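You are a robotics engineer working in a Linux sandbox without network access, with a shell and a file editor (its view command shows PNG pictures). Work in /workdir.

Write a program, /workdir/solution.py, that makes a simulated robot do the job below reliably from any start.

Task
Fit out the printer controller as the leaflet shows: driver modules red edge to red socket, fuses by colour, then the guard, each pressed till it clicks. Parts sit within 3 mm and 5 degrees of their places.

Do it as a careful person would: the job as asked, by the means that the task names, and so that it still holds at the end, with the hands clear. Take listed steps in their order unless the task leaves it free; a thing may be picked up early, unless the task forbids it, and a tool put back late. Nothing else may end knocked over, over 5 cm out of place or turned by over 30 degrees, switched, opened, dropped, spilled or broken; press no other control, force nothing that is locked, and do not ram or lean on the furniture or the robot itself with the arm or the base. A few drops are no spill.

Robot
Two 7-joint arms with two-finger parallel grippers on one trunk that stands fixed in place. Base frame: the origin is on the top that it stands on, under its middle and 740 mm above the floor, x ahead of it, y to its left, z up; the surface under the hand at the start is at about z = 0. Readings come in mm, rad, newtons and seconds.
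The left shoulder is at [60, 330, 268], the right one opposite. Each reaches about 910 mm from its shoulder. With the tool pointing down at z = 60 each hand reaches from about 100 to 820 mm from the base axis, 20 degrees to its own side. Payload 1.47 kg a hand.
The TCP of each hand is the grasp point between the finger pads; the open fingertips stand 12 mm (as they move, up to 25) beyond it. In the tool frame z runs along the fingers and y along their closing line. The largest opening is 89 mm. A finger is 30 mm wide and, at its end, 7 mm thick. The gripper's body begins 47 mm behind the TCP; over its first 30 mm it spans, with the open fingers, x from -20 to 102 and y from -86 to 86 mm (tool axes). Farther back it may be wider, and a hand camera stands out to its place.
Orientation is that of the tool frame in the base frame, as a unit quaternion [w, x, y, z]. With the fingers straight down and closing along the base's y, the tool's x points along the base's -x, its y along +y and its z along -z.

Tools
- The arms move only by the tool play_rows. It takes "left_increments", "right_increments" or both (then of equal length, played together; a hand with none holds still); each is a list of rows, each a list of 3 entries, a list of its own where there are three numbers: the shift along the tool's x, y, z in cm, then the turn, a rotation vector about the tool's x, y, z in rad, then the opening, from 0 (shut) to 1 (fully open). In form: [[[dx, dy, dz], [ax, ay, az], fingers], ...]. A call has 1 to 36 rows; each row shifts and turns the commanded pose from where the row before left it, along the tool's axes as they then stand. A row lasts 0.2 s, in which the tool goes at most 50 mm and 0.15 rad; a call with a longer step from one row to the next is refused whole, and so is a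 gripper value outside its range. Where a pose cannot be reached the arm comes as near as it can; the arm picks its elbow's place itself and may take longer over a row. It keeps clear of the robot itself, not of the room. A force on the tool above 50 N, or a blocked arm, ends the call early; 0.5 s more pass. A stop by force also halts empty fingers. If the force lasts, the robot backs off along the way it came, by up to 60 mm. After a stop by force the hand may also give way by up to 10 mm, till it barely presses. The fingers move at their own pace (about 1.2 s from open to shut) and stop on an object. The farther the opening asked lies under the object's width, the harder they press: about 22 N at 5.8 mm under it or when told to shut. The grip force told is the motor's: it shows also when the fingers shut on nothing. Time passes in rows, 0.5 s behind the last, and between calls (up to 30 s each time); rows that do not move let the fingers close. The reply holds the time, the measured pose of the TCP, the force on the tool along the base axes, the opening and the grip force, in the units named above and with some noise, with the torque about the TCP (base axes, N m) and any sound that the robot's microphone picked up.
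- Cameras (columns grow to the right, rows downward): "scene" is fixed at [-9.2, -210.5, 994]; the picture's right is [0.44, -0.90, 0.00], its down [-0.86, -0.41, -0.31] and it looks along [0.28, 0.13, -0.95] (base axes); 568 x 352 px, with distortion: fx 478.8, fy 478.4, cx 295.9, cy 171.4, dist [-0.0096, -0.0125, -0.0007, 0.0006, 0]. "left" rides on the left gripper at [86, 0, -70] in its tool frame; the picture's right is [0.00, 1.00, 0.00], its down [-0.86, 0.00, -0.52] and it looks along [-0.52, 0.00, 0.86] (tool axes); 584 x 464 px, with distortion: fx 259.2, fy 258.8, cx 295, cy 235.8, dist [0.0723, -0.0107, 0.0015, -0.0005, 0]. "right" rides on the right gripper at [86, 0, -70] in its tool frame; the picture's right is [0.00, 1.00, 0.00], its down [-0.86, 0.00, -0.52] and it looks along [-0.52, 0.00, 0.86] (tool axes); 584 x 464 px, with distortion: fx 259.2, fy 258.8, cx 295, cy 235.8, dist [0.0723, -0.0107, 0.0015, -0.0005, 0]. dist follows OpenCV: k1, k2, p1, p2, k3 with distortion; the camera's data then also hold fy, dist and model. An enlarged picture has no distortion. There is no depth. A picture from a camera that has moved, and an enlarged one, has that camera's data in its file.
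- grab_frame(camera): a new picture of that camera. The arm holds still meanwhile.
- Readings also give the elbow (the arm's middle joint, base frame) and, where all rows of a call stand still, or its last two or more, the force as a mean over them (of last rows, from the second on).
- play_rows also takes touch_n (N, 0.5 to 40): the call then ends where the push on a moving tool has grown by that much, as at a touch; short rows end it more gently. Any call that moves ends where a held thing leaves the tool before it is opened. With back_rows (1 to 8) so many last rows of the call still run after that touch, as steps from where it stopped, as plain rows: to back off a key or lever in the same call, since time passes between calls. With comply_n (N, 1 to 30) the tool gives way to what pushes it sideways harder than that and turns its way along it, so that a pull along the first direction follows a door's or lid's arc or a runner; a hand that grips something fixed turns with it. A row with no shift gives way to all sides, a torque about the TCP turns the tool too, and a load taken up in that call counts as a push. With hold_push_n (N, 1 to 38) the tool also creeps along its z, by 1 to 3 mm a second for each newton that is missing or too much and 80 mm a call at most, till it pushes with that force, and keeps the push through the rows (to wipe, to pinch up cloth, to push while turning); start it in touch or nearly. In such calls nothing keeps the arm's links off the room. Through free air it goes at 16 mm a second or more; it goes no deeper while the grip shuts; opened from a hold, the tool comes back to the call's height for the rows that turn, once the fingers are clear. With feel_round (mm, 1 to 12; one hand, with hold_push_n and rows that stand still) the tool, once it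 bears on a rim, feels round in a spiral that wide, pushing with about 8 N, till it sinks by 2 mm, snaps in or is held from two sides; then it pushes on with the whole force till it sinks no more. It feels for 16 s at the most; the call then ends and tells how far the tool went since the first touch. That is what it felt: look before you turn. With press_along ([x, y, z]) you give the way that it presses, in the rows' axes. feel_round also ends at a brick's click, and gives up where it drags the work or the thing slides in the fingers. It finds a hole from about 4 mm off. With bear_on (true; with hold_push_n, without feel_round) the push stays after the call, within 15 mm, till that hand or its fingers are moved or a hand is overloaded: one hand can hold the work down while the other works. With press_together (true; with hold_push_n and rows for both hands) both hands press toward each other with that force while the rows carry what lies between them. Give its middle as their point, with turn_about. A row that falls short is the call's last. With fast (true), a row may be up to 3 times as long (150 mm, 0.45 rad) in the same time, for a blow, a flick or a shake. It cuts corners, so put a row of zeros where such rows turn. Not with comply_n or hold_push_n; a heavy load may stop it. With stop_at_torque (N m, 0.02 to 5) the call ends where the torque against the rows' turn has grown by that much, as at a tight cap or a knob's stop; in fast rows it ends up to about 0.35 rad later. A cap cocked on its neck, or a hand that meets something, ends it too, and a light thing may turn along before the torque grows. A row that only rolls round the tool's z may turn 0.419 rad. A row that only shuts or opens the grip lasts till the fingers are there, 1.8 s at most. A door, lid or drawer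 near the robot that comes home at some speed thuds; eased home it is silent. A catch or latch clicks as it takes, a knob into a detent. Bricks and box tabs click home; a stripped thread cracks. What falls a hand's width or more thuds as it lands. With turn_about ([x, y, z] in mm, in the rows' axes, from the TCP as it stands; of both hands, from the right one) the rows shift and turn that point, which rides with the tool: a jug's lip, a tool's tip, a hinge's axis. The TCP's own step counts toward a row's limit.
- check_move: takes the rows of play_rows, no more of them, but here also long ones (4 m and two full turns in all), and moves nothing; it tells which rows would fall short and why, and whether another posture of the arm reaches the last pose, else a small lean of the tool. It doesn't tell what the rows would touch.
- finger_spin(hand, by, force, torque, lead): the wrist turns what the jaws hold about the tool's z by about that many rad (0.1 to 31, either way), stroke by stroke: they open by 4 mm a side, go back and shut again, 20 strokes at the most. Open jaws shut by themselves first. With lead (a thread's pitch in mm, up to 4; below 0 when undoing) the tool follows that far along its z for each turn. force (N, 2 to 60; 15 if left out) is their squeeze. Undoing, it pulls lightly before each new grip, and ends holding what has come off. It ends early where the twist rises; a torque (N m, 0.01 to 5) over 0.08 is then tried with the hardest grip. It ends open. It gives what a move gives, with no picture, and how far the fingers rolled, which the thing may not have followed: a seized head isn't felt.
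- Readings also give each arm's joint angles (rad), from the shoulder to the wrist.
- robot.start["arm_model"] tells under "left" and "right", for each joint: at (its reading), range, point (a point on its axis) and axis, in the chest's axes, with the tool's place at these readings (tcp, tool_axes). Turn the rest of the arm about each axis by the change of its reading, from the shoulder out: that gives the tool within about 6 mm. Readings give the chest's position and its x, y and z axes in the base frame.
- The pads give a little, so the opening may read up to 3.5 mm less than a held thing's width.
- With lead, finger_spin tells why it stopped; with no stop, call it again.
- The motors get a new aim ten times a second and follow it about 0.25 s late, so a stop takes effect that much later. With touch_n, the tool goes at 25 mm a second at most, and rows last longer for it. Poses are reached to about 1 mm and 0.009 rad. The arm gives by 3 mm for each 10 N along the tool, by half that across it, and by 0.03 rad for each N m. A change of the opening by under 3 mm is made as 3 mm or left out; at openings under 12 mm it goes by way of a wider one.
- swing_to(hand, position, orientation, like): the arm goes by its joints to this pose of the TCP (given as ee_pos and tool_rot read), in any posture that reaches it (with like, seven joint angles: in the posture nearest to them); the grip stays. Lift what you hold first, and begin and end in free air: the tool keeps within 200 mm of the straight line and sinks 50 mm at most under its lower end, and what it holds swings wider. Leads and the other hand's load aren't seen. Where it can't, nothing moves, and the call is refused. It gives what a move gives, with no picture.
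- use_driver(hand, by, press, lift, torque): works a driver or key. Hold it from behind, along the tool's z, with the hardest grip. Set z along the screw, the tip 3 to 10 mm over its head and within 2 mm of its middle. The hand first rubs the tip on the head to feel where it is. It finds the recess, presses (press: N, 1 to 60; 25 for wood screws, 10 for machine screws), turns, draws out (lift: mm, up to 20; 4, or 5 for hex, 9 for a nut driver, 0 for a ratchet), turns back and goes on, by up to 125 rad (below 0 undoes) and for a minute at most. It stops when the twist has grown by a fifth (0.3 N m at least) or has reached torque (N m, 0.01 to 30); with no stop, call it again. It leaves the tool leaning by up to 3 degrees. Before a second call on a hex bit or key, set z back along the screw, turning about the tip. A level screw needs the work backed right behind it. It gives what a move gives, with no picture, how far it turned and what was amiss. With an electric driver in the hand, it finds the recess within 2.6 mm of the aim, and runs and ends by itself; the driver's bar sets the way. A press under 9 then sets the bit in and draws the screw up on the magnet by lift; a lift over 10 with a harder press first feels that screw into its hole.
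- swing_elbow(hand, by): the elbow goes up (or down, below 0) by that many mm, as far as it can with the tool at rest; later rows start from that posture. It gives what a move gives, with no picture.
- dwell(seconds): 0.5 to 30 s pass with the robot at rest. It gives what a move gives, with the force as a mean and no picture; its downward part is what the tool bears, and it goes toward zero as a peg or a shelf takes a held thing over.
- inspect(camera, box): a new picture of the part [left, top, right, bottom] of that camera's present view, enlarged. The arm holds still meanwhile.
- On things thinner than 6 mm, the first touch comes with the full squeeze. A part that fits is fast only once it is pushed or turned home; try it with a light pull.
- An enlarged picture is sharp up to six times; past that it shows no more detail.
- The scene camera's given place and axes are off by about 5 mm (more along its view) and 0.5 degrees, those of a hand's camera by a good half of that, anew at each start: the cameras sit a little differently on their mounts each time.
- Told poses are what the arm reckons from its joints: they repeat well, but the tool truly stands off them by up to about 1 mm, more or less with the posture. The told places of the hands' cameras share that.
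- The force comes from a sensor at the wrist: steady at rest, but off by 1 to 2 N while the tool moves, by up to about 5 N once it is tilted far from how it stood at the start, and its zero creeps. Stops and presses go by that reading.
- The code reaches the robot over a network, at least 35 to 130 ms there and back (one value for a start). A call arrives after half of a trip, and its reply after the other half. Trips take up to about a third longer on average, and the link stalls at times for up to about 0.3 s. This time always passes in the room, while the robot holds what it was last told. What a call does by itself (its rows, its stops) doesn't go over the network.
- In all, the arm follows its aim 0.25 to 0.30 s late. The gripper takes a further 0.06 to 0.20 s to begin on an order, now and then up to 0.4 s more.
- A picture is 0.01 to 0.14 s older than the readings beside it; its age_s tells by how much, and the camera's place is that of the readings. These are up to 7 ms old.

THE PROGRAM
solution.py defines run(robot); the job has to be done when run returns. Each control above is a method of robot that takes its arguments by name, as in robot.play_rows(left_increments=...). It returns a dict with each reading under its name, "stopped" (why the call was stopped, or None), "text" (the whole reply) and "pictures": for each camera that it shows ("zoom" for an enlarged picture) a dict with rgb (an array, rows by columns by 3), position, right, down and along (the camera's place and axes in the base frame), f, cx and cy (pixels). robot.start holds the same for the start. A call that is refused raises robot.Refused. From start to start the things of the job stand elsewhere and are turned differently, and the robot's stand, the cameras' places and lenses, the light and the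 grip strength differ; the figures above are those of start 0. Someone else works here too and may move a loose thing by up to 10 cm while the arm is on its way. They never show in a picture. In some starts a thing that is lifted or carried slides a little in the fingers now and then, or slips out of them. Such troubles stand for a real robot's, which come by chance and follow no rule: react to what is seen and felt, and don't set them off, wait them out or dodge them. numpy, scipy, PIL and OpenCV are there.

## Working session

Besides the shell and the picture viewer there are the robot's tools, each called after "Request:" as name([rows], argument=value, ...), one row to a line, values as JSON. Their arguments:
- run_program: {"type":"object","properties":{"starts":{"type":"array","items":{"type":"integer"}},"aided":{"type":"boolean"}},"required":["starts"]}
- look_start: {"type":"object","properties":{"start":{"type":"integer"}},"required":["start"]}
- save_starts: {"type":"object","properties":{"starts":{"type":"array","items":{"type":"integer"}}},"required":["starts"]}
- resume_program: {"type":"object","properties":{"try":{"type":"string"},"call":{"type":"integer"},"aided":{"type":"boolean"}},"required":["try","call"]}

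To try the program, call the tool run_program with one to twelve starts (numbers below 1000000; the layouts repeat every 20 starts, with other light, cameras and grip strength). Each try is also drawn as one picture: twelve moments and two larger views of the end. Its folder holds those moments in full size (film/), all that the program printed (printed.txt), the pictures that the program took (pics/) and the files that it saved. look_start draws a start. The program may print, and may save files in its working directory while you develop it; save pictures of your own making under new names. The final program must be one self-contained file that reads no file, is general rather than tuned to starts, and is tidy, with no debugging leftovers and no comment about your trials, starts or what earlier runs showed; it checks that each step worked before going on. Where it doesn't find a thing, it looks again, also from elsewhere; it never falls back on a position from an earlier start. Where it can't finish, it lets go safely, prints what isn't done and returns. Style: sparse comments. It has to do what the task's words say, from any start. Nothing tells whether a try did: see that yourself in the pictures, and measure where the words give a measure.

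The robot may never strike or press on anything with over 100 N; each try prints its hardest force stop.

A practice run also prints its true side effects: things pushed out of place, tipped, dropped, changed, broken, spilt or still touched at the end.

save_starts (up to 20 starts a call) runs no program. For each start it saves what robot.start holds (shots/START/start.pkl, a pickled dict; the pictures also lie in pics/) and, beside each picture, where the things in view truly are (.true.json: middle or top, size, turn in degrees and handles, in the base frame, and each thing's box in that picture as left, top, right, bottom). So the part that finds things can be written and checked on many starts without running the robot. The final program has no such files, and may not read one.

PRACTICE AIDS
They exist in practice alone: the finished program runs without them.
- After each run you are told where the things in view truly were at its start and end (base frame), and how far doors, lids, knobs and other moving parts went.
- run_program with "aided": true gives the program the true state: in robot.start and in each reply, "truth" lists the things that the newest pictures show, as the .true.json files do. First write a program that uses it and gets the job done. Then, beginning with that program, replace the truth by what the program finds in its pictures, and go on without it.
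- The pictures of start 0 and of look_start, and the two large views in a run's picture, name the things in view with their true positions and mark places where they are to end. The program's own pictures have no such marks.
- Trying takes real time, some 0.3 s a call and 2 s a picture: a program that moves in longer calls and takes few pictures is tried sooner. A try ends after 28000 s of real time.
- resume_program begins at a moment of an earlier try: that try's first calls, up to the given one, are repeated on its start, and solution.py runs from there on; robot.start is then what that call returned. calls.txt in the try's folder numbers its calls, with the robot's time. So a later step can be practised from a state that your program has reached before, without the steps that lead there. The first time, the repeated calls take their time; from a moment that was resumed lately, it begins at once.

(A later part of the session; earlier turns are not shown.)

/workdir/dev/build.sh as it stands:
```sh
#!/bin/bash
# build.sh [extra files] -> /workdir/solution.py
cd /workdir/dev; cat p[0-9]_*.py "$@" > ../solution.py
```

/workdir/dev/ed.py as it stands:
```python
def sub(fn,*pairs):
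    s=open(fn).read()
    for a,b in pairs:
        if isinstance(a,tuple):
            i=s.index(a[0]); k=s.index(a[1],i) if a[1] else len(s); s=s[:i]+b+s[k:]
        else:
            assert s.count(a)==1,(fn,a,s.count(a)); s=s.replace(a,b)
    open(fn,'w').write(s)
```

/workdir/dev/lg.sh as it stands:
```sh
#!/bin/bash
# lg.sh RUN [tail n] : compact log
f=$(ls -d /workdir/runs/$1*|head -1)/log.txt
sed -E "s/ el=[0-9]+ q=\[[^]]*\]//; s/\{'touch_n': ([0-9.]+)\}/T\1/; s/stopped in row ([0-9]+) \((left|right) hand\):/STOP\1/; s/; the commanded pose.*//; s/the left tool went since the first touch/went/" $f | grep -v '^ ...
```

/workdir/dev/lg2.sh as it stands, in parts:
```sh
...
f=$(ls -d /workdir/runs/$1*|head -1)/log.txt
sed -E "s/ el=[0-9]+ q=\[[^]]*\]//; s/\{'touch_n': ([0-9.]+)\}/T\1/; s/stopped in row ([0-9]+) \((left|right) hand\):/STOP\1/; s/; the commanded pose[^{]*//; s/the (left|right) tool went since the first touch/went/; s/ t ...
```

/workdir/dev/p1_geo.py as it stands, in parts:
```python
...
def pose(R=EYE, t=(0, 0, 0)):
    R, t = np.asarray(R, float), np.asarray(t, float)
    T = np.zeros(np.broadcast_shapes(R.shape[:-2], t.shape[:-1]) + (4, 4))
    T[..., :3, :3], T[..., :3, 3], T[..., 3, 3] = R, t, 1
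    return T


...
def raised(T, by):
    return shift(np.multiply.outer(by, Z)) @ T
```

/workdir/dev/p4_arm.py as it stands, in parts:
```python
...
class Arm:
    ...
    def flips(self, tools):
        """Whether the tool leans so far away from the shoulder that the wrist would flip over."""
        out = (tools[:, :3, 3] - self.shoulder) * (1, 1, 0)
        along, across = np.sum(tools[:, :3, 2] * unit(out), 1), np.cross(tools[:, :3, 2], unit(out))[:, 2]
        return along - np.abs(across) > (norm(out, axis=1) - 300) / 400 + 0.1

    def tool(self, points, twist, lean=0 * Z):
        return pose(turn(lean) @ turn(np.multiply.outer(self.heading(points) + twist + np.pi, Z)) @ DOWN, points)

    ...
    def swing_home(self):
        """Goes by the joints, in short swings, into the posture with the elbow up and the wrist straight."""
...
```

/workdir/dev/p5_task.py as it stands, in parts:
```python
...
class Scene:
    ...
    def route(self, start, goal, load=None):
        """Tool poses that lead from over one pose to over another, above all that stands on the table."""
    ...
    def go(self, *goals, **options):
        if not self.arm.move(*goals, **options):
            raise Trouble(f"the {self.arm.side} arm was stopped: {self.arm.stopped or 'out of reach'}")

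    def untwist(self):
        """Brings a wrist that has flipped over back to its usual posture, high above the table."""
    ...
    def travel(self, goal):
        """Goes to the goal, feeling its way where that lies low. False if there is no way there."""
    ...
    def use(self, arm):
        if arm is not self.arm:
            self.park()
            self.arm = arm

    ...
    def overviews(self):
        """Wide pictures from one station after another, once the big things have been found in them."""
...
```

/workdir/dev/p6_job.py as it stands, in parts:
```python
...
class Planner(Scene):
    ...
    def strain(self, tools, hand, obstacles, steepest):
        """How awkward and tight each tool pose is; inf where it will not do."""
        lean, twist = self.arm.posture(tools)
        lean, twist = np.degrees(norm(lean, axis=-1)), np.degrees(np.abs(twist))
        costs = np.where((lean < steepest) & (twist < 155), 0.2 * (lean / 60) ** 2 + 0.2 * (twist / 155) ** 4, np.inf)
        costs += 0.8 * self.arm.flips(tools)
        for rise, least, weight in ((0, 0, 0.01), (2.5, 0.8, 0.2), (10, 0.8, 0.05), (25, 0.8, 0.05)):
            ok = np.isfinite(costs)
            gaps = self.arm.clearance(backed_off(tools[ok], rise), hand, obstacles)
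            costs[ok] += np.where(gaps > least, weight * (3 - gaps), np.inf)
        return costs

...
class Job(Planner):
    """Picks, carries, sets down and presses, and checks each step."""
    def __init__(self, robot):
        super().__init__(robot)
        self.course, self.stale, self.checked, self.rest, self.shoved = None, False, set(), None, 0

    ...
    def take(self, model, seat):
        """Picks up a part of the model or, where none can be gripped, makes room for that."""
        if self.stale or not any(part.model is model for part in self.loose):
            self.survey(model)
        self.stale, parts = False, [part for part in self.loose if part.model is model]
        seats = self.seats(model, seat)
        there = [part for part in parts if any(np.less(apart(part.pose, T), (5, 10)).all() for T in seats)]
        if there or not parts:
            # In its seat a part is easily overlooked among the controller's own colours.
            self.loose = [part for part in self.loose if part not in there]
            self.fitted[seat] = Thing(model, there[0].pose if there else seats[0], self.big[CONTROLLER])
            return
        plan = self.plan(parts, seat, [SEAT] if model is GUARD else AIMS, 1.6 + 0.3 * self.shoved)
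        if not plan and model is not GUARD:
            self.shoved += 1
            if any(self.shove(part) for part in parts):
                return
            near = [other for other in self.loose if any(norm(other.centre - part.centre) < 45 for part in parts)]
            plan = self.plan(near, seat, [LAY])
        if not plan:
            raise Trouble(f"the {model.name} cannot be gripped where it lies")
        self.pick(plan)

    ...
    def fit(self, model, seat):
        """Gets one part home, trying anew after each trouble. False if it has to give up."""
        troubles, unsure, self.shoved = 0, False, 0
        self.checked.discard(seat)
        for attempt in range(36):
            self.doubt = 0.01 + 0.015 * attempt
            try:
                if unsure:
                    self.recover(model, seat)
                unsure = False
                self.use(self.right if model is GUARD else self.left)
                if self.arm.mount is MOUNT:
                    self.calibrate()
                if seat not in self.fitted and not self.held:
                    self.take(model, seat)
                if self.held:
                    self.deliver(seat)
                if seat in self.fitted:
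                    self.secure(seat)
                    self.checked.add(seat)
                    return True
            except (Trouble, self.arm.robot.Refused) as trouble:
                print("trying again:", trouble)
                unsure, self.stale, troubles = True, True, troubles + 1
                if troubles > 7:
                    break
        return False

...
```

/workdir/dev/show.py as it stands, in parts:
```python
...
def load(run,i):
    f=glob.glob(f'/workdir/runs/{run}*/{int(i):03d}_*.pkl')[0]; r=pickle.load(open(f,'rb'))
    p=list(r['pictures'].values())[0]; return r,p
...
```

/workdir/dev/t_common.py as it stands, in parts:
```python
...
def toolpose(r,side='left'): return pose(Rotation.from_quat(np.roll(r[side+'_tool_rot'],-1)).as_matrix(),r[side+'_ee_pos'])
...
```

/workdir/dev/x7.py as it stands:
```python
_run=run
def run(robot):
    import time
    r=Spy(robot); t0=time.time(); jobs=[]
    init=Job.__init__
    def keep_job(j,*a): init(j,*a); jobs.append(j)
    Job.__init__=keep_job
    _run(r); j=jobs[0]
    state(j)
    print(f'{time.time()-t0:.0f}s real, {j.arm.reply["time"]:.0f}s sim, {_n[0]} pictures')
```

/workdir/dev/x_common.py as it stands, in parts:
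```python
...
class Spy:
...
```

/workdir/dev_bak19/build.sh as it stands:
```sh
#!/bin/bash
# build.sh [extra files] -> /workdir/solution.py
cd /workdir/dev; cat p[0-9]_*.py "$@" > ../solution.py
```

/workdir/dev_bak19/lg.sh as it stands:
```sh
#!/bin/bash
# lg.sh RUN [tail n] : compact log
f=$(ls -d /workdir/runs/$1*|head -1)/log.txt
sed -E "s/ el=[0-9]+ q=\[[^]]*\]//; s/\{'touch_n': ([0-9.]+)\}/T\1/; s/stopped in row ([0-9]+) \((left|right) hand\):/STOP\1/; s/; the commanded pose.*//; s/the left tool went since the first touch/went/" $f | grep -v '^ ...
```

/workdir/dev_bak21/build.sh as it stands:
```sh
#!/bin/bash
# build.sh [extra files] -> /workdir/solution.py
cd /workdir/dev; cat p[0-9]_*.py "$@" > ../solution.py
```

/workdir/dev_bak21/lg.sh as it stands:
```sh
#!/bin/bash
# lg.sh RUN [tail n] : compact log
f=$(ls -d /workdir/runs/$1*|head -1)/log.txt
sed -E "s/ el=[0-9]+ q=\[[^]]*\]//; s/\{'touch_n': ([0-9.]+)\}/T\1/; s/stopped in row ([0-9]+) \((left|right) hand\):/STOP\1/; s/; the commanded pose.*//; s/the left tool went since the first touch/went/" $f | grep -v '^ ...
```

```bash
cd /workdir/dev; python3 - <<'E'
from ed import sub
sub('p6_job.py',
 ("costs += 0.8 * self.arm.flips(tools)","costs += 0.4 * self.arm.flips(tools)"),
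 ("1.6 + 0.3 * self.shoved)\n","self.worst)\n        self.worst += 0.3 * (not plan)\n"),
 ("            self.shoved += 1\n",""),
 ("self.rest, self.shoved = None, False, set(), None, 0","self.rest, self.worst = None, False, set(), None, None"),
 ("troubles, unsure, self.shoved = 0, False, 0","troubles, unsure, self.worst = 0, False, 1.6"))
E
python3 - <<'E' > x9.py
from t_common import *
A,B=[toolpose(load('021_start27',k)[0]) for k in (131,135)]
print(f'''
def run(robot):
    r=Spy(robot); j=Job(r); a=j.left; j.use(a)
    A=np.array({A.round(4).tolist()}); B=np.array({B.round(4).tolist()})
    for T in (A,B): T[:3,:3]=Rotation.from_matrix(T[:3,:3]).as_matrix()
    next(j.overviews())
    for k in range(2):
        j.travel(a.tool(np.array([345,51,122.]),0.1))
        j.go(*j.route(a.aim,raised(A,25))); j.go(*j.route(a.aim,raised(B,50))); print(a.joints)
        j.go(raised(a.aim,50))
        print(j.travel(a.tool(np.array([330,250,330.]),0)),a.joints,a.twisted)
        j.untwist(); print(a.joints,a.pose[:3,3])
''')
E
./build.sh x_common.py x9.py
```

```text
(no output)
```

Request:
run_program(starts=[27], aided=true)

```text
start 27: the program ran to its end; ended at 54 s after 20 calls; force stops 0; side effects: none; picture: runs/022_start27/film.png
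truly, at the start (base frame, mm): printer controller middle [226.0, -179.0, 40.0], turned -102.0 degrees; blue driver module middle [228.0, 58.0, 16.0], turned -64.0 degrees; blue driver module middle [166.0, 40.0, 16.0], turned 149.0 degrees; blue driver module middle [242.0, 5.0, 22.0], turned -109.0 degrees; gold driver module middle [163.0, 104.0, 10.0], turned 168.0 degrees; red blade fuse middle [302.0, -26.0, 8.0], turned 15.0 degrees; blue blade fuse middle [316.0, 69.0, 11.0], turned -109.0 degrees; board guard middle [221.0, -489.0, 20.0], turned -148.0 degrees; controller leaflet middle [462.0, -247.0, 133.0], turned -92.0 degrees; module board middle [237.0, 38.0, 10.0], turned -109.0 degrees; guard board middle [243.0, -434.0, 5.0], turned -94.0 degrees
truly, at the end (base frame, mm): printer controller middle [226.0, -179.0, 40.0], turned -102.0 degrees; blue driver module middle [228.0, 58.0, 16.0], turned -64.0 degrees; blue driver module middle [166.0, 40.0, 16.0], turned 149.0 degrees; blue driver module middle [242.0, 5.0, 22.0], turned -109.0 degrees; gold driver module middle [163.0, 104.0, 10.0], turned 168.0 degrees; red blade fuse middle [302.0, -26.0, 8.0], turned 15.0 degrees; blue blade fuse middle [316.0, 69.0, 11.0], turned -109.0 degrees; board guard middle [221.0, -489.0, 20.0], turned -148.0 degrees; module board middle [237.0, 38.0, 10.0], turned -109.0 degrees; guard board middle [243.0, -434.0, 5.0], turned -94.0 degrees
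[1.114, 0.19, -0.387, 2.117, 0.241, 1.265, 0.267]
True [0.922, -0.766, -0.417, 2.325, -0.286, 1.539, 0.333] False
[0.922, -0.766, -0.417, 2.325, -0.286, 1.539, 0.333] [330.  250.1 329.6]
[1.101, 0.194, -0.375, 2.112, 0.246, 1.269, 0.262]
True [0.918, -0.768, -0.417, 2.327, -0.284, 1.536, 0.328] False
[0.918, -0.768, -0.417, 2.327, -0.284, 1.536, 0.328] [330.1 250.4 329.5]
```

```bash
cd /workdir/dev; cat > x9.py <<'E'

def run(robot):
    global HOME
    r=Spy(robot); j=Job(r); a=j.left; j.use(a); H=HOME
    j.travel(a.tool(np.array([340,280,400.]),0)); a.swing_home()
    for q in ([-1.3, 0.4, 2.1, 1.7, 2.8, -1.6, -2.7],[0.2,-0.6,0,2.0,-2.9,-1.6,2.5],[2.1, 0.8, -2.6, 2.1, 0.4, 1.8, -2.1]):
        HOME=q; a.swing_home(); HOME=H; print('flipped',a.joints,a.pose[:3,3],a.twisted)
        j.untwist(); print(a.joints,a.pose[:3,3])
E
./build.sh x_common.py x9.py
```

```text
(no output)
```

Request:
run_program(starts=[27], aided=true)

```text
start 27: the program ran to its end; ended at 60 s after 39 calls; force stops 0; side effects: none; picture: runs/023_start27/film.png
truly, at the start (base frame, mm): printer controller middle [226.0, -179.0, 40.0], turned -102.0 degrees; blue driver module middle [228.0, 58.0, 16.0], turned -64.0 degrees; blue driver module middle [166.0, 40.0, 16.0], turned 149.0 degrees; blue driver module middle [242.0, 5.0, 22.0], turned -109.0 degrees; gold driver module middle [163.0, 104.0, 10.0], turned 168.0 degrees; red blade fuse middle [302.0, -26.0, 8.0], turned 15.0 degrees; blue blade fuse middle [316.0, 69.0, 11.0], turned -109.0 degrees; board guard middle [221.0, -489.0, 20.0], turned -148.0 degrees; controller leaflet middle [462.0, -247.0, 133.0], turned -92.0 degrees; module board middle [237.0, 38.0, 10.0], turned -109.0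 degrees; guard board middle [243.0, -434.0, 5.0], turned -94.0 degrees
truly, at the end (base frame, mm): printer controller middle [226.0, -179.0, 40.0], turned -102.0 degrees; blue driver module middle [228.0, 58.0, 16.0], turned -64.0 degrees; blue driver module middle [166.0, 40.0, 16.0], turned 149.0 degrees; blue driver module middle [242.0, 5.0, 22.0], turned -109.0 degrees; gold driver module middle [163.0, 104.0, 10.0], turned 168.0 degrees; red blade fuse middle [302.0, -26.0, 8.0], turned 15.0 degrees; blue blade fuse middle [316.0, 69.0, 11.0], turned -109.0 degrees; board guard middle [221.0, -489.0, 20.0], turned -148.0 degrees; guard board middle [243.0, -434.0, 5.0], turned -94.0 degrees
flipped [-1.306, 0.403, 2.107, 1.702, 2.798, -1.599, -2.697] [333.3 225.7 397.2] True
[-0.003, -0.606, 0.0, 2.105, 0.002, 1.698, -0.005] [334.6 330.6 389.8]
flipped [0.115, -0.6, 0.033, 2.004, -2.871, -1.613, 2.447] [205.2 240.4 426.2] True
[0.0, -0.607, 0.002, 2.107, -0.003, 1.695, 0.003] [335.2 330.  390. ]
flipped [2.063, 0.819, -2.585, 2.098, 0.415, 1.812, -2.124] [336.5 343.8 386.1] True
[-0.003, -0.602, 0.003, 2.101, 0.0, 1.7, 0.003] [335.  330.  390.4]
```

```bash
cd /workdir/dev; ./build.sh x_common.py x6.py x7.py; df -h /workdir | tail -1; du -sh ../runs
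```

```text
/dev/vda        252G  7.9G   74G  10% /
6.4G	../runs
```

Request:
run_program(starts=[21,26,28,29,30,31,32,33,34,35], aided=true)

```text
start 21: the program ran to its end; ended at 3120 s after 1751 calls; force stops 0; side effects: none; picture: runs/024_start21/film.png
truly, at the start (base frame, mm): printer controller middle [227.0, -151.0, 40.0], turned 3.0 degrees; blue driver module middle [255.0, 95.0, 22.0], turned -90.0 degrees; blue driver module middle [220.0, -13.0, 12.0], turned -49.0 degrees; blue driver module middle [255.0, 35.0, 22.0], turned -90.0 degrees; gold driver module middle [212.0, 59.0, 16.0], turned 162.0 degrees; red blade fuse middle [328.0, 41.0, 2.0], turned -7.0 degrees; blue blade fuse middle [299.0, 142.0, 2.0], turned 97.0 degrees; board guard middle [221.0, -416.0, 20.0], turned 81.0 degrees; controller leaflet middle [473.0, -85.0, 133.0], turned -85.0 degrees; module board middle [240.0, 65.0, 10.0], turned -90.0 degrees; guard board middle [240.0, -395.0, 5.0], turned -70.0 degrees
truly, at the end (base frame, mm): printer controller middle [227.0, -151.0, 40.0], turned 3.0 degrees; blue driver module middle [178.0, -132.0, 53.0], turned 3.0 degrees; blue driver module middle [242.0, -128.0, 53.0], turned 3.0 degrees; blue driver module middle [210.0, -130.0, 53.0], turned 3.0 degrees; gold driver module middle [274.0, -127.0, 54.0], turned 3.0 degrees; red blade fuse middle [177.0, -178.0, 51.0], turned -178.0 degrees; blue blade fuse middle [213.0, -176.0, 51.0], turned 3.0 degrees; board guard middle [227.0, -151.0, 83.0], turned -177.0 degrees; guard board middle [240.0, -395.0, 5.0], turned -70.0 degrees
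trying again: the fingers did not close squarely on the red fuse
trying again: the fingers did not close squarely on the red fuse
trying again: the left arm was stopped: stopped in row 4 (left hand): the held thing left the tool; the commanded pose is now the measured one
trying again: the left arm was stopped: stopped in row 5 (left hand): the held thing left the tool; the commanded pose is now the measured one
trying again: the left arm was stopped: stopped in row 5 (left hand): the held thing left the tool; the commanded pose is now the measured one
trying again: the left arm was stopped: stopped in row 7 (left hand): the held thing left the tool; the commanded pose is now the measured one
trying again: the left arm was stopped: stopped in row 13 (left hand): the held thing left the tool; the commanded pose is now the measured one
All parts and the guard are home.
3638s real, 3120s sim, 331 pictures

start 26: the program ran to its end; ended at 2145 s after 1204 calls; force stops 0; side effects: none; picture: runs/024_start26/film.png
truly, at the start (base frame, mm): printer controller middle [219.0, -211.0, 40.0], turned -89.0 degrees; blue driver module middle [235.0, 32.0, 16.0], turned 110.0 degrees; blue driver module middle [178.0, -34.0, 16.0], turned -149.0 degrees; blue driver module middle [282.0, -33.0, 16.0], turned -35.0 degrees; gold driver module middle [170.0, 4.0, 16.0], turned -92.0 degrees; red blade fuse middle [311.0, -67.0, 2.0], turned -5.0 degrees; blue blade fuse middle [334.0, 21.0, 2.0], turned -32.0 degrees; board guard middle [257.0, -510.0, 20.0], turned -11.0 degrees; controller leaflet middle [440.0, -208.0, 133.0], turned -92.0 degrees; guard board middle [244.0, -429.0, 5.0], turned -90.0 degrees; module board middle [240.0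, 15.0, 10.0], turned -90.0 degrees
truly, at the end (base frame, mm): printer controller middle [219.0, -211.0, 40.0], turned -89.0 degrees; blue driver module middle [241.0, -195.0, 53.0], turned -89.0 degrees; blue driver module middle [241.0, -163.0, 53.0], turned -89.0 degrees; blue driver module middle [242.0, -227.0, 53.0], turned -89.0 degrees; gold driver module middle [242.0, -259.0, 53.0], turned -89.0 degrees; red blade fuse middle [195.0, -159.0, 52.0], turned 91.0 degrees; blue blade fuse middle [195.0, -196.0, 51.0], turned -89.0 degrees; board guard middle [219.0, -211.0, 83.0], turned 91.0 degrees; guard board middle [244.0, -429.0, 5.0], turned -90.0 degrees
trying again: the red fuse cannot be gripped where it lies
All parts and the guard are home.
2644s real, 2145s sim, 206 pictures

start 28: the program ran to its end; ended at 1676 s after 929 calls; force stops 0; side effects: none; picture: runs/024_start28/film.png
truly, at the start (base frame, mm): printer controller middle [292.0, -255.0, 40.0], turned -92.0 degrees; blue driver module middle [317.0, 15.0, 16.0], turned 107.0 degrees; blue driver module middle [252.0, -141.0, 7.0], turned -92.0 degrees; blue driver module middle [278.0, -76.0, 16.0], turned 32.0 degrees; gold driver module middle [244.0, 66.0, 7.0], turned 119.0 degrees; red blade fuse middle [392.0, -56.0, 2.0], turned 96.0 degrees; blue blade fuse middle [345.0, -26.0, 11.0], turned 0.0 degrees; board guard middle [246.0, -576.0, 20.0], turned 151.0 degrees; controller leaflet middle [519.0, -153.0, 133.0], turned -92.0 degrees; guard board middle [310.0, -514.0, 5.0], turned -89.0 degrees; module board middle [290.0, -35.0, 10.0], turned -90.0 degrees
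truly, at the end (base frame, mm): printer controller middle [292.0, -255.0, 40.0], turned -92.0 degrees; blue driver module middle [316.0, -208.0, 53.0], turned -92.0 degrees; blue driver module middle [314.0, -240.0, 53.0], turned -92.0 degrees; blue driver module middle [313.0, -272.0, 53.0], turned -92.0 degrees; gold driver module middle [312.0, -304.0, 53.0], turned -92.0 degrees; red blade fuse middle [270.0, -202.0, 51.0], turned -92.0 degrees; blue blade fuse middle [269.0, -238.0, 51.0], turned 87.0 degrees; board guard middle [292.0, -255.0, 83.0], turned -92.0 degrees; guard board middle [309.0, -514.0, 5.0], turned -89.0 degrees
trying again: the blue module is no longer where it was
trying again: the blue module is no longer where it was
trying again: the fingers met something on their way to the blue fuse
trying again: the fingers met something on their way to the blue fuse
trying again: the fingers met something on their way to the blue fuse
All parts and the guard are home.
2153s real, 1676s sim, 185 pictures

start 29: the program ran to its end; ended at 1445 s after 856 calls; force stops 0; side effects: none; picture: runs/024_start29/film.png
truly, at the start (base frame, mm): printer controller middle [305.0, -81.0, 40.0], turned -95.0 degrees; blue driver module middle [308.0, 147.0, 22.0], turned -91.0 degrees; blue driver module middle [190.0, 88.0, 10.0], turned 173.0 degrees; blue driver module middle [288.0, 68.0, 16.0], turned -175.0 degrees; gold driver module middle [242.0, 121.0, 16.0], turned -134.0 degrees; red blade fuse middle [347.0, 86.0, 20.0], turned -91.0 degrees; blue blade fuse middle [365.0, 178.0, 11.0], turned 83.0 degrees; board guard middle [260.0, -329.0, 20.0], turned -115.0 degrees; controller leaflet middle [514.0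, -84.0, 133.0], turned -92.0 degrees; module board middle [293.0, 117.0, 10.0], turned -91.0 degrees; guard board middle [251.0, -352.0, 5.0], turned -111.0 degrees
truly, at the end (base frame, mm): printer controller middle [305.0, -81.0, 40.0], turned -95.0 degrees; blue driver module middle [331.0, -35.0, 54.0], turned -95.0 degrees; blue driver module middle [328.0, -67.0, 53.0], turned -95.0 degrees; blue driver module middle [325.0, -99.0, 53.0], turned -95.0 degrees; gold driver module middle [322.0, -131.0, 53.0], turned -95.0 degrees; red blade fuse middle [286.0, -27.0, 51.0], turned -95.0 degrees; blue blade fuse middle [282.0, -63.0, 51.0], turned 85.0 degrees; board guard middle [305.0, -81.0, 83.0], turned -95.0 degrees
trying again: the left arm was stopped: stopped in row 5 (left hand): the held thing left the tool; the commanded pose is now the measured one
All parts and the guard are home.
1851s real, 1445s sim, 160 pictures

start 30: the program ran to its end; ended at 2423 s after 1379 calls; force stops 0; side effects: none; picture: runs/024_start30/film.png
truly, at the start (base frame, mm): printer controller middle [203.0, -172.0, 40.0], turned 166.0 degrees; blue driver module middle [246.0, 68.0, 16.0], turned 102.0 degrees; blue driver module middle [151.0, -36.0, 12.0], turned -177.0 degrees; blue driver module middle [258.0, -67.0, 7.0], turned 101.0 degrees; gold driver module middle [153.0, 90.0, 7.0], turned -45.0 degrees; red blade fuse middle [336.0, -54.0, 2.0], turned -113.0 degrees; blue blade fuse middle [337.0, 2.0, 2.0], turned -122.0 degrees; controller leaflet middle [471.0, -169.0, 133.0], turned -85.0 degrees; module board middle [240.0, 15.0, 10.0], turned -90.0 degrees; guard board middle [223.0, -387.0, 5.0], turned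 -71.0 degrees
truly, at the end (base frame, mm): printer controller middle [203.0, -172.0, 40.0], turned 166.0 degrees; blue driver module middle [244.0, -205.0, 53.0], turned 166.0 degrees; blue driver module middle [213.0, -197.0, 53.0], turned 166.0 degrees; blue driver module middle [182.0, -189.0, 53.0], turned 166.0 degrees; gold driver module middle [510.0, 226.0, 12.0], turned 154.0 degrees; red blade fuse middle [336.0, -54.0, 2.0], turned -113.0 degrees; blue blade fuse middle [337.0, 2.0, 2.0], turned -122.0 degrees; board guard middle [197.0, -478.0, 20.0], turned -134.0 degrees; guard board middle [223.0, -387.0, 5.0], turned -71.0 degrees
trying again: the left arm was stopped: stopped in row 5 (left hand): the held thing left the tool; the commanded pose is now the measured one
trying again: the left arm was stopped: stopped in row 9 (left hand): the arm was blocked (arm near the other arm); the commanded pose is now the measured one
trying again: the left arm was stopped: stopped in row 23 (left hand): the held thing left the tool; the commanded pose is now the measured one
trying again: the left arm was stopped: stopped in row 16 (left hand): the held thing left the tool; the commanded pose is now the measured one
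trying again: the gold module is not in its seat
trying again: the gold module is not in its seat
trying again: the gold module is not in its seat
trying again: the gold module is not in its seat
trying again: the gold module is not in its seat
trying again: the gold module is not in its seat
trying again: the gold module is not in its seat
Not done: gold module, red fuse, blue fuse, orange guard
2887s real, 2423s sim, 317 pictures

start 31: the program ran to its end; ended at 2026 s after 1148 calls; force stops 0; side effects: none; picture: runs/024_start31/film.png
truly, at the start (base frame, mm): printer controller middle [242.0, -250.0, 40.0], turned -82.0 degrees; blue driver module middle [289.0, 45.0, 12.0], turned 80.0 degrees; blue driver module middle [192.0, -120.0, 12.0], turned -92.0 degrees; blue driver module middle [262.0, -82.0, 16.0], turned -177.0 degrees; gold driver module middle [201.0, -28.0, 16.0], turned 178.0 degrees; red blade fuse middle [299.0, -96.0, 11.0], turned 167.0 degrees; blue blade fuse middle [329.0, -14.0, 2.0], turned -26.0 degrees; board guard middle [214.0, -466.0, 20.0], turned -31.0 degrees; controller leaflet middle [469.0, -318.0, 133.0], turned -97.0 degrees; module board middle [240.0, -35.0, 10.0], turned -90.0 degrees; guard board middle [218.0, -494.0, 5.0], turned -115.0 degrees
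truly, at the end (base frame, mm): printer controller middle [241.0, -249.0, 40.0], turned -82.0 degrees; blue driver module middle [257.0, -199.0, 53.0], turned -82.0 degrees; blue driver module middle [261.0, -230.0, 53.0], turned -82.0 degrees; blue driver module middle [265.0, -262.0, 53.0], turned -82.0 degrees; gold driver module middle [270.0, -294.0, 53.0], turned -82.0 degrees; red blade fuse middle [210.0, -201.0, 51.0], turned -82.0 degrees; blue blade fuse middle [215.0, -237.0, 51.0], turned 98.0 degrees; board guard middle [214.0, -466.0, 20.0], turned -31.0 degrees; module board middle [239.0, -35.0, 10.0], turned -90.0 degrees; controller leaflet middle [469.0, -318.0, 133.0], turned -97.0 degrees; guard board middle [218.0, -494.0, 5.0], turned -115.0 degrees
trying again: the red fuse has turned in the fingers
trying again: the left arm was stopped: stopped in row 8 (left hand): the arm was blocked (arm near the other arm); the commanded pose is now the measured one
trying again: the fuse does not go into the stand
trying again: the left arm was stopped: stopped in row 7 (left hand): the arm was blocked (arm near the other arm); the commanded pose is now the measured one
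trying again: the controller is not to be seen
trying again: the controller is not to be seen
trying again: the controller is not to be seen
ABORT the controller is not to be seen

start 32: the program ran to its end; ended at 1749 s after 996 calls; force stops 0; side effects: none; picture: runs/024_start32/film.png
truly, at the start (base frame, mm): printer controller middle [265.0, -109.0, 40.0], turned -88.0 degrees; blue driver module middle [293.0, 225.0, 7.0], turned 17.0 degrees; blue driver module middle [189.0, 67.0, 10.0], turned -165.0 degrees; blue driver module middle [298.0, 26.0, 10.0], turned -111.0 degrees; gold driver module middle [203.0, 113.0, 12.0], turned -178.0 degrees; red blade fuse middle [365.0, 67.0, 11.0], turned -118.0 degrees; blue blade fuse middle [347.0, 107.0, 11.0], turned -164.0 degrees; board guard middle [290.0, -363.0, 20.0], turned -110.0 degrees; controller leaflet middle [511.0, 35.0, 133.0], turned -95.0 degrees; module board middle [290.0, 115.0, 10.0], turned -90.0 degrees; guard board middle [257.0, -336.0, 5.0], turned -76.0 degrees
truly, at the end (base frame, mm): printer controller middle [264.0, -108.0, 40.0], turned -87.0 degrees; blue driver module middle [284.0, -59.0, 53.0], turned -87.0 degrees; blue driver module middle [286.0, -91.0, 54.0], turned -87.0 degrees; blue driver module middle [287.0, -123.0, 53.0], turned -87.0 degrees; gold driver module middle [289.0, -155.0, 53.0], turned -87.0 degrees; red blade fuse middle [238.0, -57.0, 51.0], turned 93.0 degrees; blue blade fuse middle [240.0, -93.0, 51.0], turned 93.0 degrees; board guard middle [264.0, -108.0, 83.0], turned -87.0 degrees
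All parts and the guard are home.
2234s real, 1749s sim, 181 pictures

start 33: the program ran to its end; ended at 1100 s after 656 calls; force stops 0; side effects: none; picture: runs/024_start33/film.png
truly, at the start (base frame, mm): printer controller middle [296.0, -168.0, 40.0], turned -20.0 degrees; blue driver module middle [295.0, 95.0, 12.0], turned 124.0 degrees; blue driver module middle [233.0, -2.0, 16.0], turned 130.0 degrees; blue driver module middle [305.0, -15.0, 22.0], turned -90.0 degrees; gold driver module middle [263.0, 76.0, 16.0], turned -115.0 degrees; red blade fuse middle [341.0, -36.0, 11.0], turned -9.0 degrees; blue blade fuse middle [345.0, 45.0, 20.0], turned -90.0 degrees; board guard middle [225.0, -423.0, 20.0], turned -41.0 degrees; module board middle [290.0, 15.0, 10.0], turned -90.0 degrees; controller leaflet middle [520.0, -190.0, 133.0], turned -90.0 degrees
truly, at the end (base frame, mm): printer controller middle [296.0, -168.0, 40.0], turned -20.0 degrees; blue driver module middle [319.0, -153.0, 53.0], turned -20.0 degrees; blue driver module middle [289.0, -142.0, 53.0], turned -20.0 degrees; blue driver module middle [259.0, -130.0, 53.0], turned -20.0 degrees; gold driver module middle [349.0, -164.0, 53.0], turned -20.0 degrees; red blade fuse middle [239.0, -172.0, 51.0], turned 160.0 degrees; blue blade fuse middle [273.0, -185.0, 51.0], turned -20.0 degrees; board guard middle [296.0, -168.0, 83.0], turned -20.0 degrees; guard board middle [261.0, -479.0, 5.0], turned -109.0 degrees
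All parts and the guard are home.
1633s real, 1100s sim, 127 pictures

start 34: the program ran to its end; ended at 1688 s after 957 calls; force stops 0; side effects: none; picture: runs/024_start34/film.png
truly, at the start (base frame, mm): printer controller middle [266.0, -101.0, 40.0], turned -85.0 degrees; blue driver module middle [305.0, 145.0, 22.0], turned -90.0 degrees; blue driver module middle [283.0, 36.0, 11.0], turned -126.0 degrees; blue driver module middle [329.0, 103.0, 16.0], turned -148.0 degrees; gold driver module middle [241.0, 121.0, 16.0], turned -78.0 degrees; red blade fuse middle [359.0, 60.0, 11.0], turned -66.0 degrees; blue blade fuse middle [374.0, 167.0, 7.0], turned -161.0 degrees; board guard middle [329.0, -368.0, 20.0], turned -92.0 degrees; controller leaflet middle [512.0, -111.0, 133.0], turned -89.0 degrees; guard board middle [287.0, -329.0, 5.0], turned -96.0 degrees; module board middle [290.0, 115.0, 10.0], turned -90.0 degrees
truly, at the end (base frame, mm): printer controller middle [266.0, -101.0, 40.0], turned -85.0 degrees; blue driver module middle [283.0, -51.0, 53.0], turned -85.0 degrees; blue driver module middle [286.0, -83.0, 53.0], turned -85.0 degrees; blue driver module middle [289.0, -115.0, 53.0], turned -85.0 degrees; gold driver module middle [292.0, -147.0, 53.0], turned -85.0 degrees; red blade fuse middle [237.0, -51.0, 51.0], turned 95.0 degrees; blue blade fuse middle [240.0, -87.0, 51.0], turned 95.0 degrees; board guard middle [266.0, -101.0, 83.0], turned 95.0 degrees
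trying again: the blue module is no longer where it was
trying again: the red fuse does not click home
All parts and the guard are home.
2292s real, 1688s sim, 175 pictures

start 35: the program ran to its end; ended at 1736 s after 973 calls; force stops 0; side effects: none; picture: runs/024_start35/film.png
truly, at the start (base frame, mm): printer controller middle [216.0, -192.0, 40.0], turned -88.0 degrees; blue driver module middle [255.0, 45.0, 22.0], turned -90.0 degrees; blue driver module middle [176.0, -82.0, 10.0], turned -68.0 degrees; blue driver module middle [250.0, -72.0, 10.0], turned -83.0 degrees; gold driver module middle [205.0, 45.0, 22.0], turned -90.0 degrees; red blade fuse middle [275.0, 20.0, 11.0], turned 28.0 degrees; blue blade fuse middle [295.0, 45.0, 20.0], turned -90.0 degrees; board guard middle [246.0, -459.0, 20.0], turned -85.0 degrees; controller leaflet middle [458.0, -179.0, 133.0], turned -91.0 degrees; guard board middle [267.0, -416.0, 5.0], turned -95.0 degrees; module board middle [240.0, 15.0, 10.0], turned -90.0 degrees
truly, at the end (base frame, mm): printer controller middle [216.0, -192.0, 40.0], turned -88.0 degrees; blue driver module middle [237.0, -143.0, 54.0], turned -88.0 degrees; blue driver module middle [238.0, -207.0, 53.0], turned -88.0 degrees; blue driver module middle [237.0, -175.0, 53.0], turned -88.0 degrees; gold driver module middle [239.0, -239.0, 54.0], turned -89.0 degrees; red blade fuse middle [190.0, -140.0, 51.0], turned -89.0 degrees; blue blade fuse middle [191.0, -176.0, 51.0], turned -89.0 degrees; board guard middle [216.0, -192.0, 83.0], turned 92.0 degrees; guard board middle [267.0, -416.0, 5.0], turned -95.0 degrees
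trying again: the fingers met something on their way to the blue module
trying again: the part is not where it was set down
trying again: the left arm was stopped: stopped in row 7 (left hand): the held thing left the tool; the commanded pose is now the measured one
trying again: the left arm was stopped: stopped in row 9 (left hand): the arm was blocked (arm near the other arm); the commanded pose is now the measured one
All parts and the guard are home.
2176s real, 1736s sim, 180 pictures
```

```bash
cd /workdir/dev; ./lg.sh 024_start30 | awk '/< plan.*gold/{s=1} s' | grep -E "TROUBLE|< plan|find gold|held thing|locate lea" | sed -E 's/ t=[0-9.]+//; s/ +/ /g' | cut -c1-130 | head -24; grep -v "^>" ../runs/024_start31/log.txt | tail -42 | sed -E 's/ w=.* el=/ el=/; s/ t=[0-9.]+//; s/row [0-9, ]+\(/(/' | cut -c1-150 | head -24
```

```text
< plan 7s gold module at [156. 86. 7.] tilt 97 -> lay axis 1 w 20.4 open 29.4 lean 2 twist 24 hold at [ 0. 0. 19.2] phi 95
 find gold module 2 [392. 275. 9.] 0.90 117 tilt 97 zoom#115
< plan 9s gold module at [390. 275. 8.] tilt 97 -> lay axis 2 w 23.0 open 32.0 lean 7 twist 12 hold at [ 0. 0. 19.9] phi 90
 find gold module 2 [394. 274. 10.] 0.90 111 tilt 97 zoom#120
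< plan 11s gold module at [391. 275. 7.] tilt 97 -> lay axis 2 w 23.0 open 32.0 lean 7 twist 12 hold at [ 0. 0. 20.7] phi 90
 find gold module 2 [392. 277. 11.] 0.89 114 tilt 97 zoom#125
< plan 11s gold module at [390. 277. 8.] tilt 97 -> lay axis 2 w 23.0 open 32.0 lean 9 twist 11 hold at [ 0. 0. 22.2] phi 90
 find gold module 2 [391. 277. 11.] 0.75 108 tilt 100 zoom#130
< plan 8s gold module at [389. 277. 7.] tilt 100 -> lay axis 1 w 20.4 open 29.4 lean 1 twist -81 hold at [ 0. 0. 18.5] phi 100
 find gold module 2 [389. 272. 13.] 0.92 103 tilt 98 zoom#135
< plan 2s gold module at [387. 274. 8.] tilt 98 -> stand axis 1 w 15.0 open 24.0 lean 58 twist 86 hold at [-9. 0. 27.5] phi 40
 find gold module 2 [390. 287. 15.] 0.88 59 tilt 0 zoom#140
< plan 12s gold module at [390. 286. 17.] tilt 0 -> stand axis 1 w 15.0 open 24.0 lean 5 twist -54 hold at [ 0. 0. 22.2] phi 5
 find gold module 2 [389. 288. 17.] 0.83 54 tilt 1 zoom#145
< plan 12s gold module at [389. 286. 17.] tilt 1 -> stand axis 1 w 15.0 open 24.0 lean 1 twist 56 hold at [ 5. 0. 21.5] phi 0
 find gold module 2 [389. 285. 13.] 0.91 129 tilt 0 zoom#150
< plan 12s gold module at [389. 285. 17.] tilt 0 -> stand axis 1 w 15.0 open 24.0 lean 5 twist 91 hold at [ 0. 0. 22.2] phi 5
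 find gold module 2 [389. 285. 21.] 0.87 29 tilt 0 zoom#155
< plan 14s gold module at [389. 284. 18.] tilt 0 -> stand axis 1 w 15.0 open 24.0 lean 5 twist 56 hold at [ 0. 0. 23.7] phi 5
 find gold module 2 [389. 286. 20.] 0.88 32 tilt 0 zoom#160
< plan 12s gold module at [390. 285. 17.] tilt 0 -> stand axis 1 w 15.0 open 24.0 lean 0 twist -125 hold at [ 5. 0. 21.5] phi 0
 find gold module 2 [393. 285. 14.] 0.91 105 tilt 0 zoom#165
< plan 10s gold module at [391. 286. 17.] tilt 0 -> stand axis 1 w 15.0 open 24.0 lean 5 twist -91 hold at [ 5. 0. 22.2] phi 5
 find gold module 2 [393. 287. 17.] 0.88 88 tilt 0 zoom#170
[1110] l 4  p=[215.1, -234.0, 75.7] el=492 q=[0.8, 0.6, 0.5, 1.9, -0.4, 0.7, 0.1]  {'stops so far': 1}
[1111] l 7  p=[215.3, -234.3, 100.8] el=500 q=[0.8, 0.5, 0.6, 1.8, -0.4, 0.8, 0.1]  {'stops so far': 1}
< insert 86s 
< deliver 94s 
[1112] check: ['(row 4: the arm would meet the other arm; short by 5.0 mm and 0.105 rad; no clear posture reaches the last pose from here)']
[1114] l 11  p=[220.9, -248.6, 138.8] el=496 q=[0.9, 0.5, 0.5, 1.7, -0.3, 1.0, 0.2] stopped in (left hand): the arm was blocked (arm near the other ar
!!! TROUBLE in is_home: the left arm was stopped: stopped in (left hand): the arm was blocked (arm near the other arm); the commanded pose is now the 
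[1115] l 4  p=[220.5, -248.4, 137.8] el=496 q=[0.9, 0.5, 0.5, 1.7, -0.3, 1.0, 0.2]  {'stops so far': 2}
[1116] l 7  p=[220.5, -248.4, 141.1] el=497 q=[0.9, 0.5, 0.5, 1.7, -0.3, 1.0, 0.2]  {'stops so far': 2}
[1117] l 6  p=[220.5, -248.4, 141.1] el=497 q=[0.9, 0.5, 0.5, 1.7, -0.3, 1.0, 0.2]  {'stops so far': 2}
[1118] check: ['(row 2: the arm would meet the other arm; short by 39.0 mm and 0.244 rad; another posture of the arm reaches the last pose)']
[1119] check: ['(row 2: the arm would meet the other arm; short by 68.0 mm and 0.035 rad; another posture of the arm reaches the last pose)']
[1120] check: ['(row 2: the arm would meet the other arm; short by 29.0 mm and 0.017 rad; another posture of the arm reaches the last pose)']
[1121] check: ['(row 2: the arm would meet the other arm; short by 49.0 mm and 0.244 rad; another posture of the arm reaches the last pose)']
[1122] check: ['(row 2: the arm would meet the other arm; short by 59.0 mm and 0.175 rad; another posture of the arm reaches the last pose)']
!!! TROUBLE in recover: the controller is not to be seen z#180
[1123] l 4  p=[220.5, -248.4, 141.1] el=497 q=[0.9, 0.5, 0.5, 1.7, -0.3, 1.0, 0.2]  {'stops so far': 2}
[1124] l 7  p=[220.5, -248.4, 141.1] el=497 q=[0.9, 0.5, 0.5, 1.7, -0.3, 1.0, 0.2]  {'stops so far': 2}
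[1125] l 6  p=[220.5, -248.4, 141.1] el=497 q=[0.9, 0.5, 0.5, 1.7, -0.3, 1.0, 0.2]  {'stops so far': 2}
[1126] check: ['(row 2: the arm would meet the other arm; short by 39.0 mm and 0.244 rad; another posture of the arm reaches the last pose)']
[1127] check: ['(row 2: the arm would meet the other arm; short by 68.0 mm and 0.035 rad; another posture of the arm reaches the last pose)']
[1128] check: ['(row 2: the arm would meet the other arm; short by 29.0 mm and 0.017 rad; another posture of the arm reaches the last pose)']
[1129] check: ['(row 2: the arm would meet the other arm; short by 49.0 mm and 0.244 rad; another posture of the arm reaches the last pose)']
[1130] check: ['(row 2: the arm would meet the other arm; short by 59.0 mm and 0.175 rad; another posture of the arm reaches the last pose)']
```

```bash
cd /workdir; ls; ls dev; wc -l dev/p*.py
```

```text
dev
dev_bak19
dev_bak21
pics
runs
shots
solution.py
start0
v
base.py
build.sh
ctl.pkl
ctl2.pkl
ed.py
eng0.py
lg.sh
lg2.sh
m_board.py
m_ctl.py
m_ctl2.py
m_guard.py
m_parts.py
mont.py
p1_geo.py
p2_models.py
p3_vis.py
p4_arm.py
p5_task.py
p6_job.py
parts0.pkl
pics.py
rect.py
show.py
t1.py
t_a.py
t_b.py
t_b2.py
t_b3.py
t_bias.py
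t_blobs.py
t_cal.py
t_cal2.py
t_common.py
t_dbg.py
t_dims.py
t_fitdims.py
t_fk.py
t_fling.py
t_gd.py
t_hand.py
t_haze.py
t_loc.py
t_parts.py
t_plan.py
t_scene.py
t_screen.py
t_seat.py
t_shove.py
t_slip.py
t_stand.py
t_top.py
t_touch.py
x1.py
x2.py
x3.py
x4.py
x5.py
x6.py
x7.py
x8.py
x9.py
x_common.py
  134 dev/p1_geo.py
  252 dev/p2_models.py
  289 dev/p3_vis.py
  226 dev/p4_arm.py
  193 dev/p5_task.py
  460 dev/p6_job.py
    7 dev/pics.py
 1561 total
```

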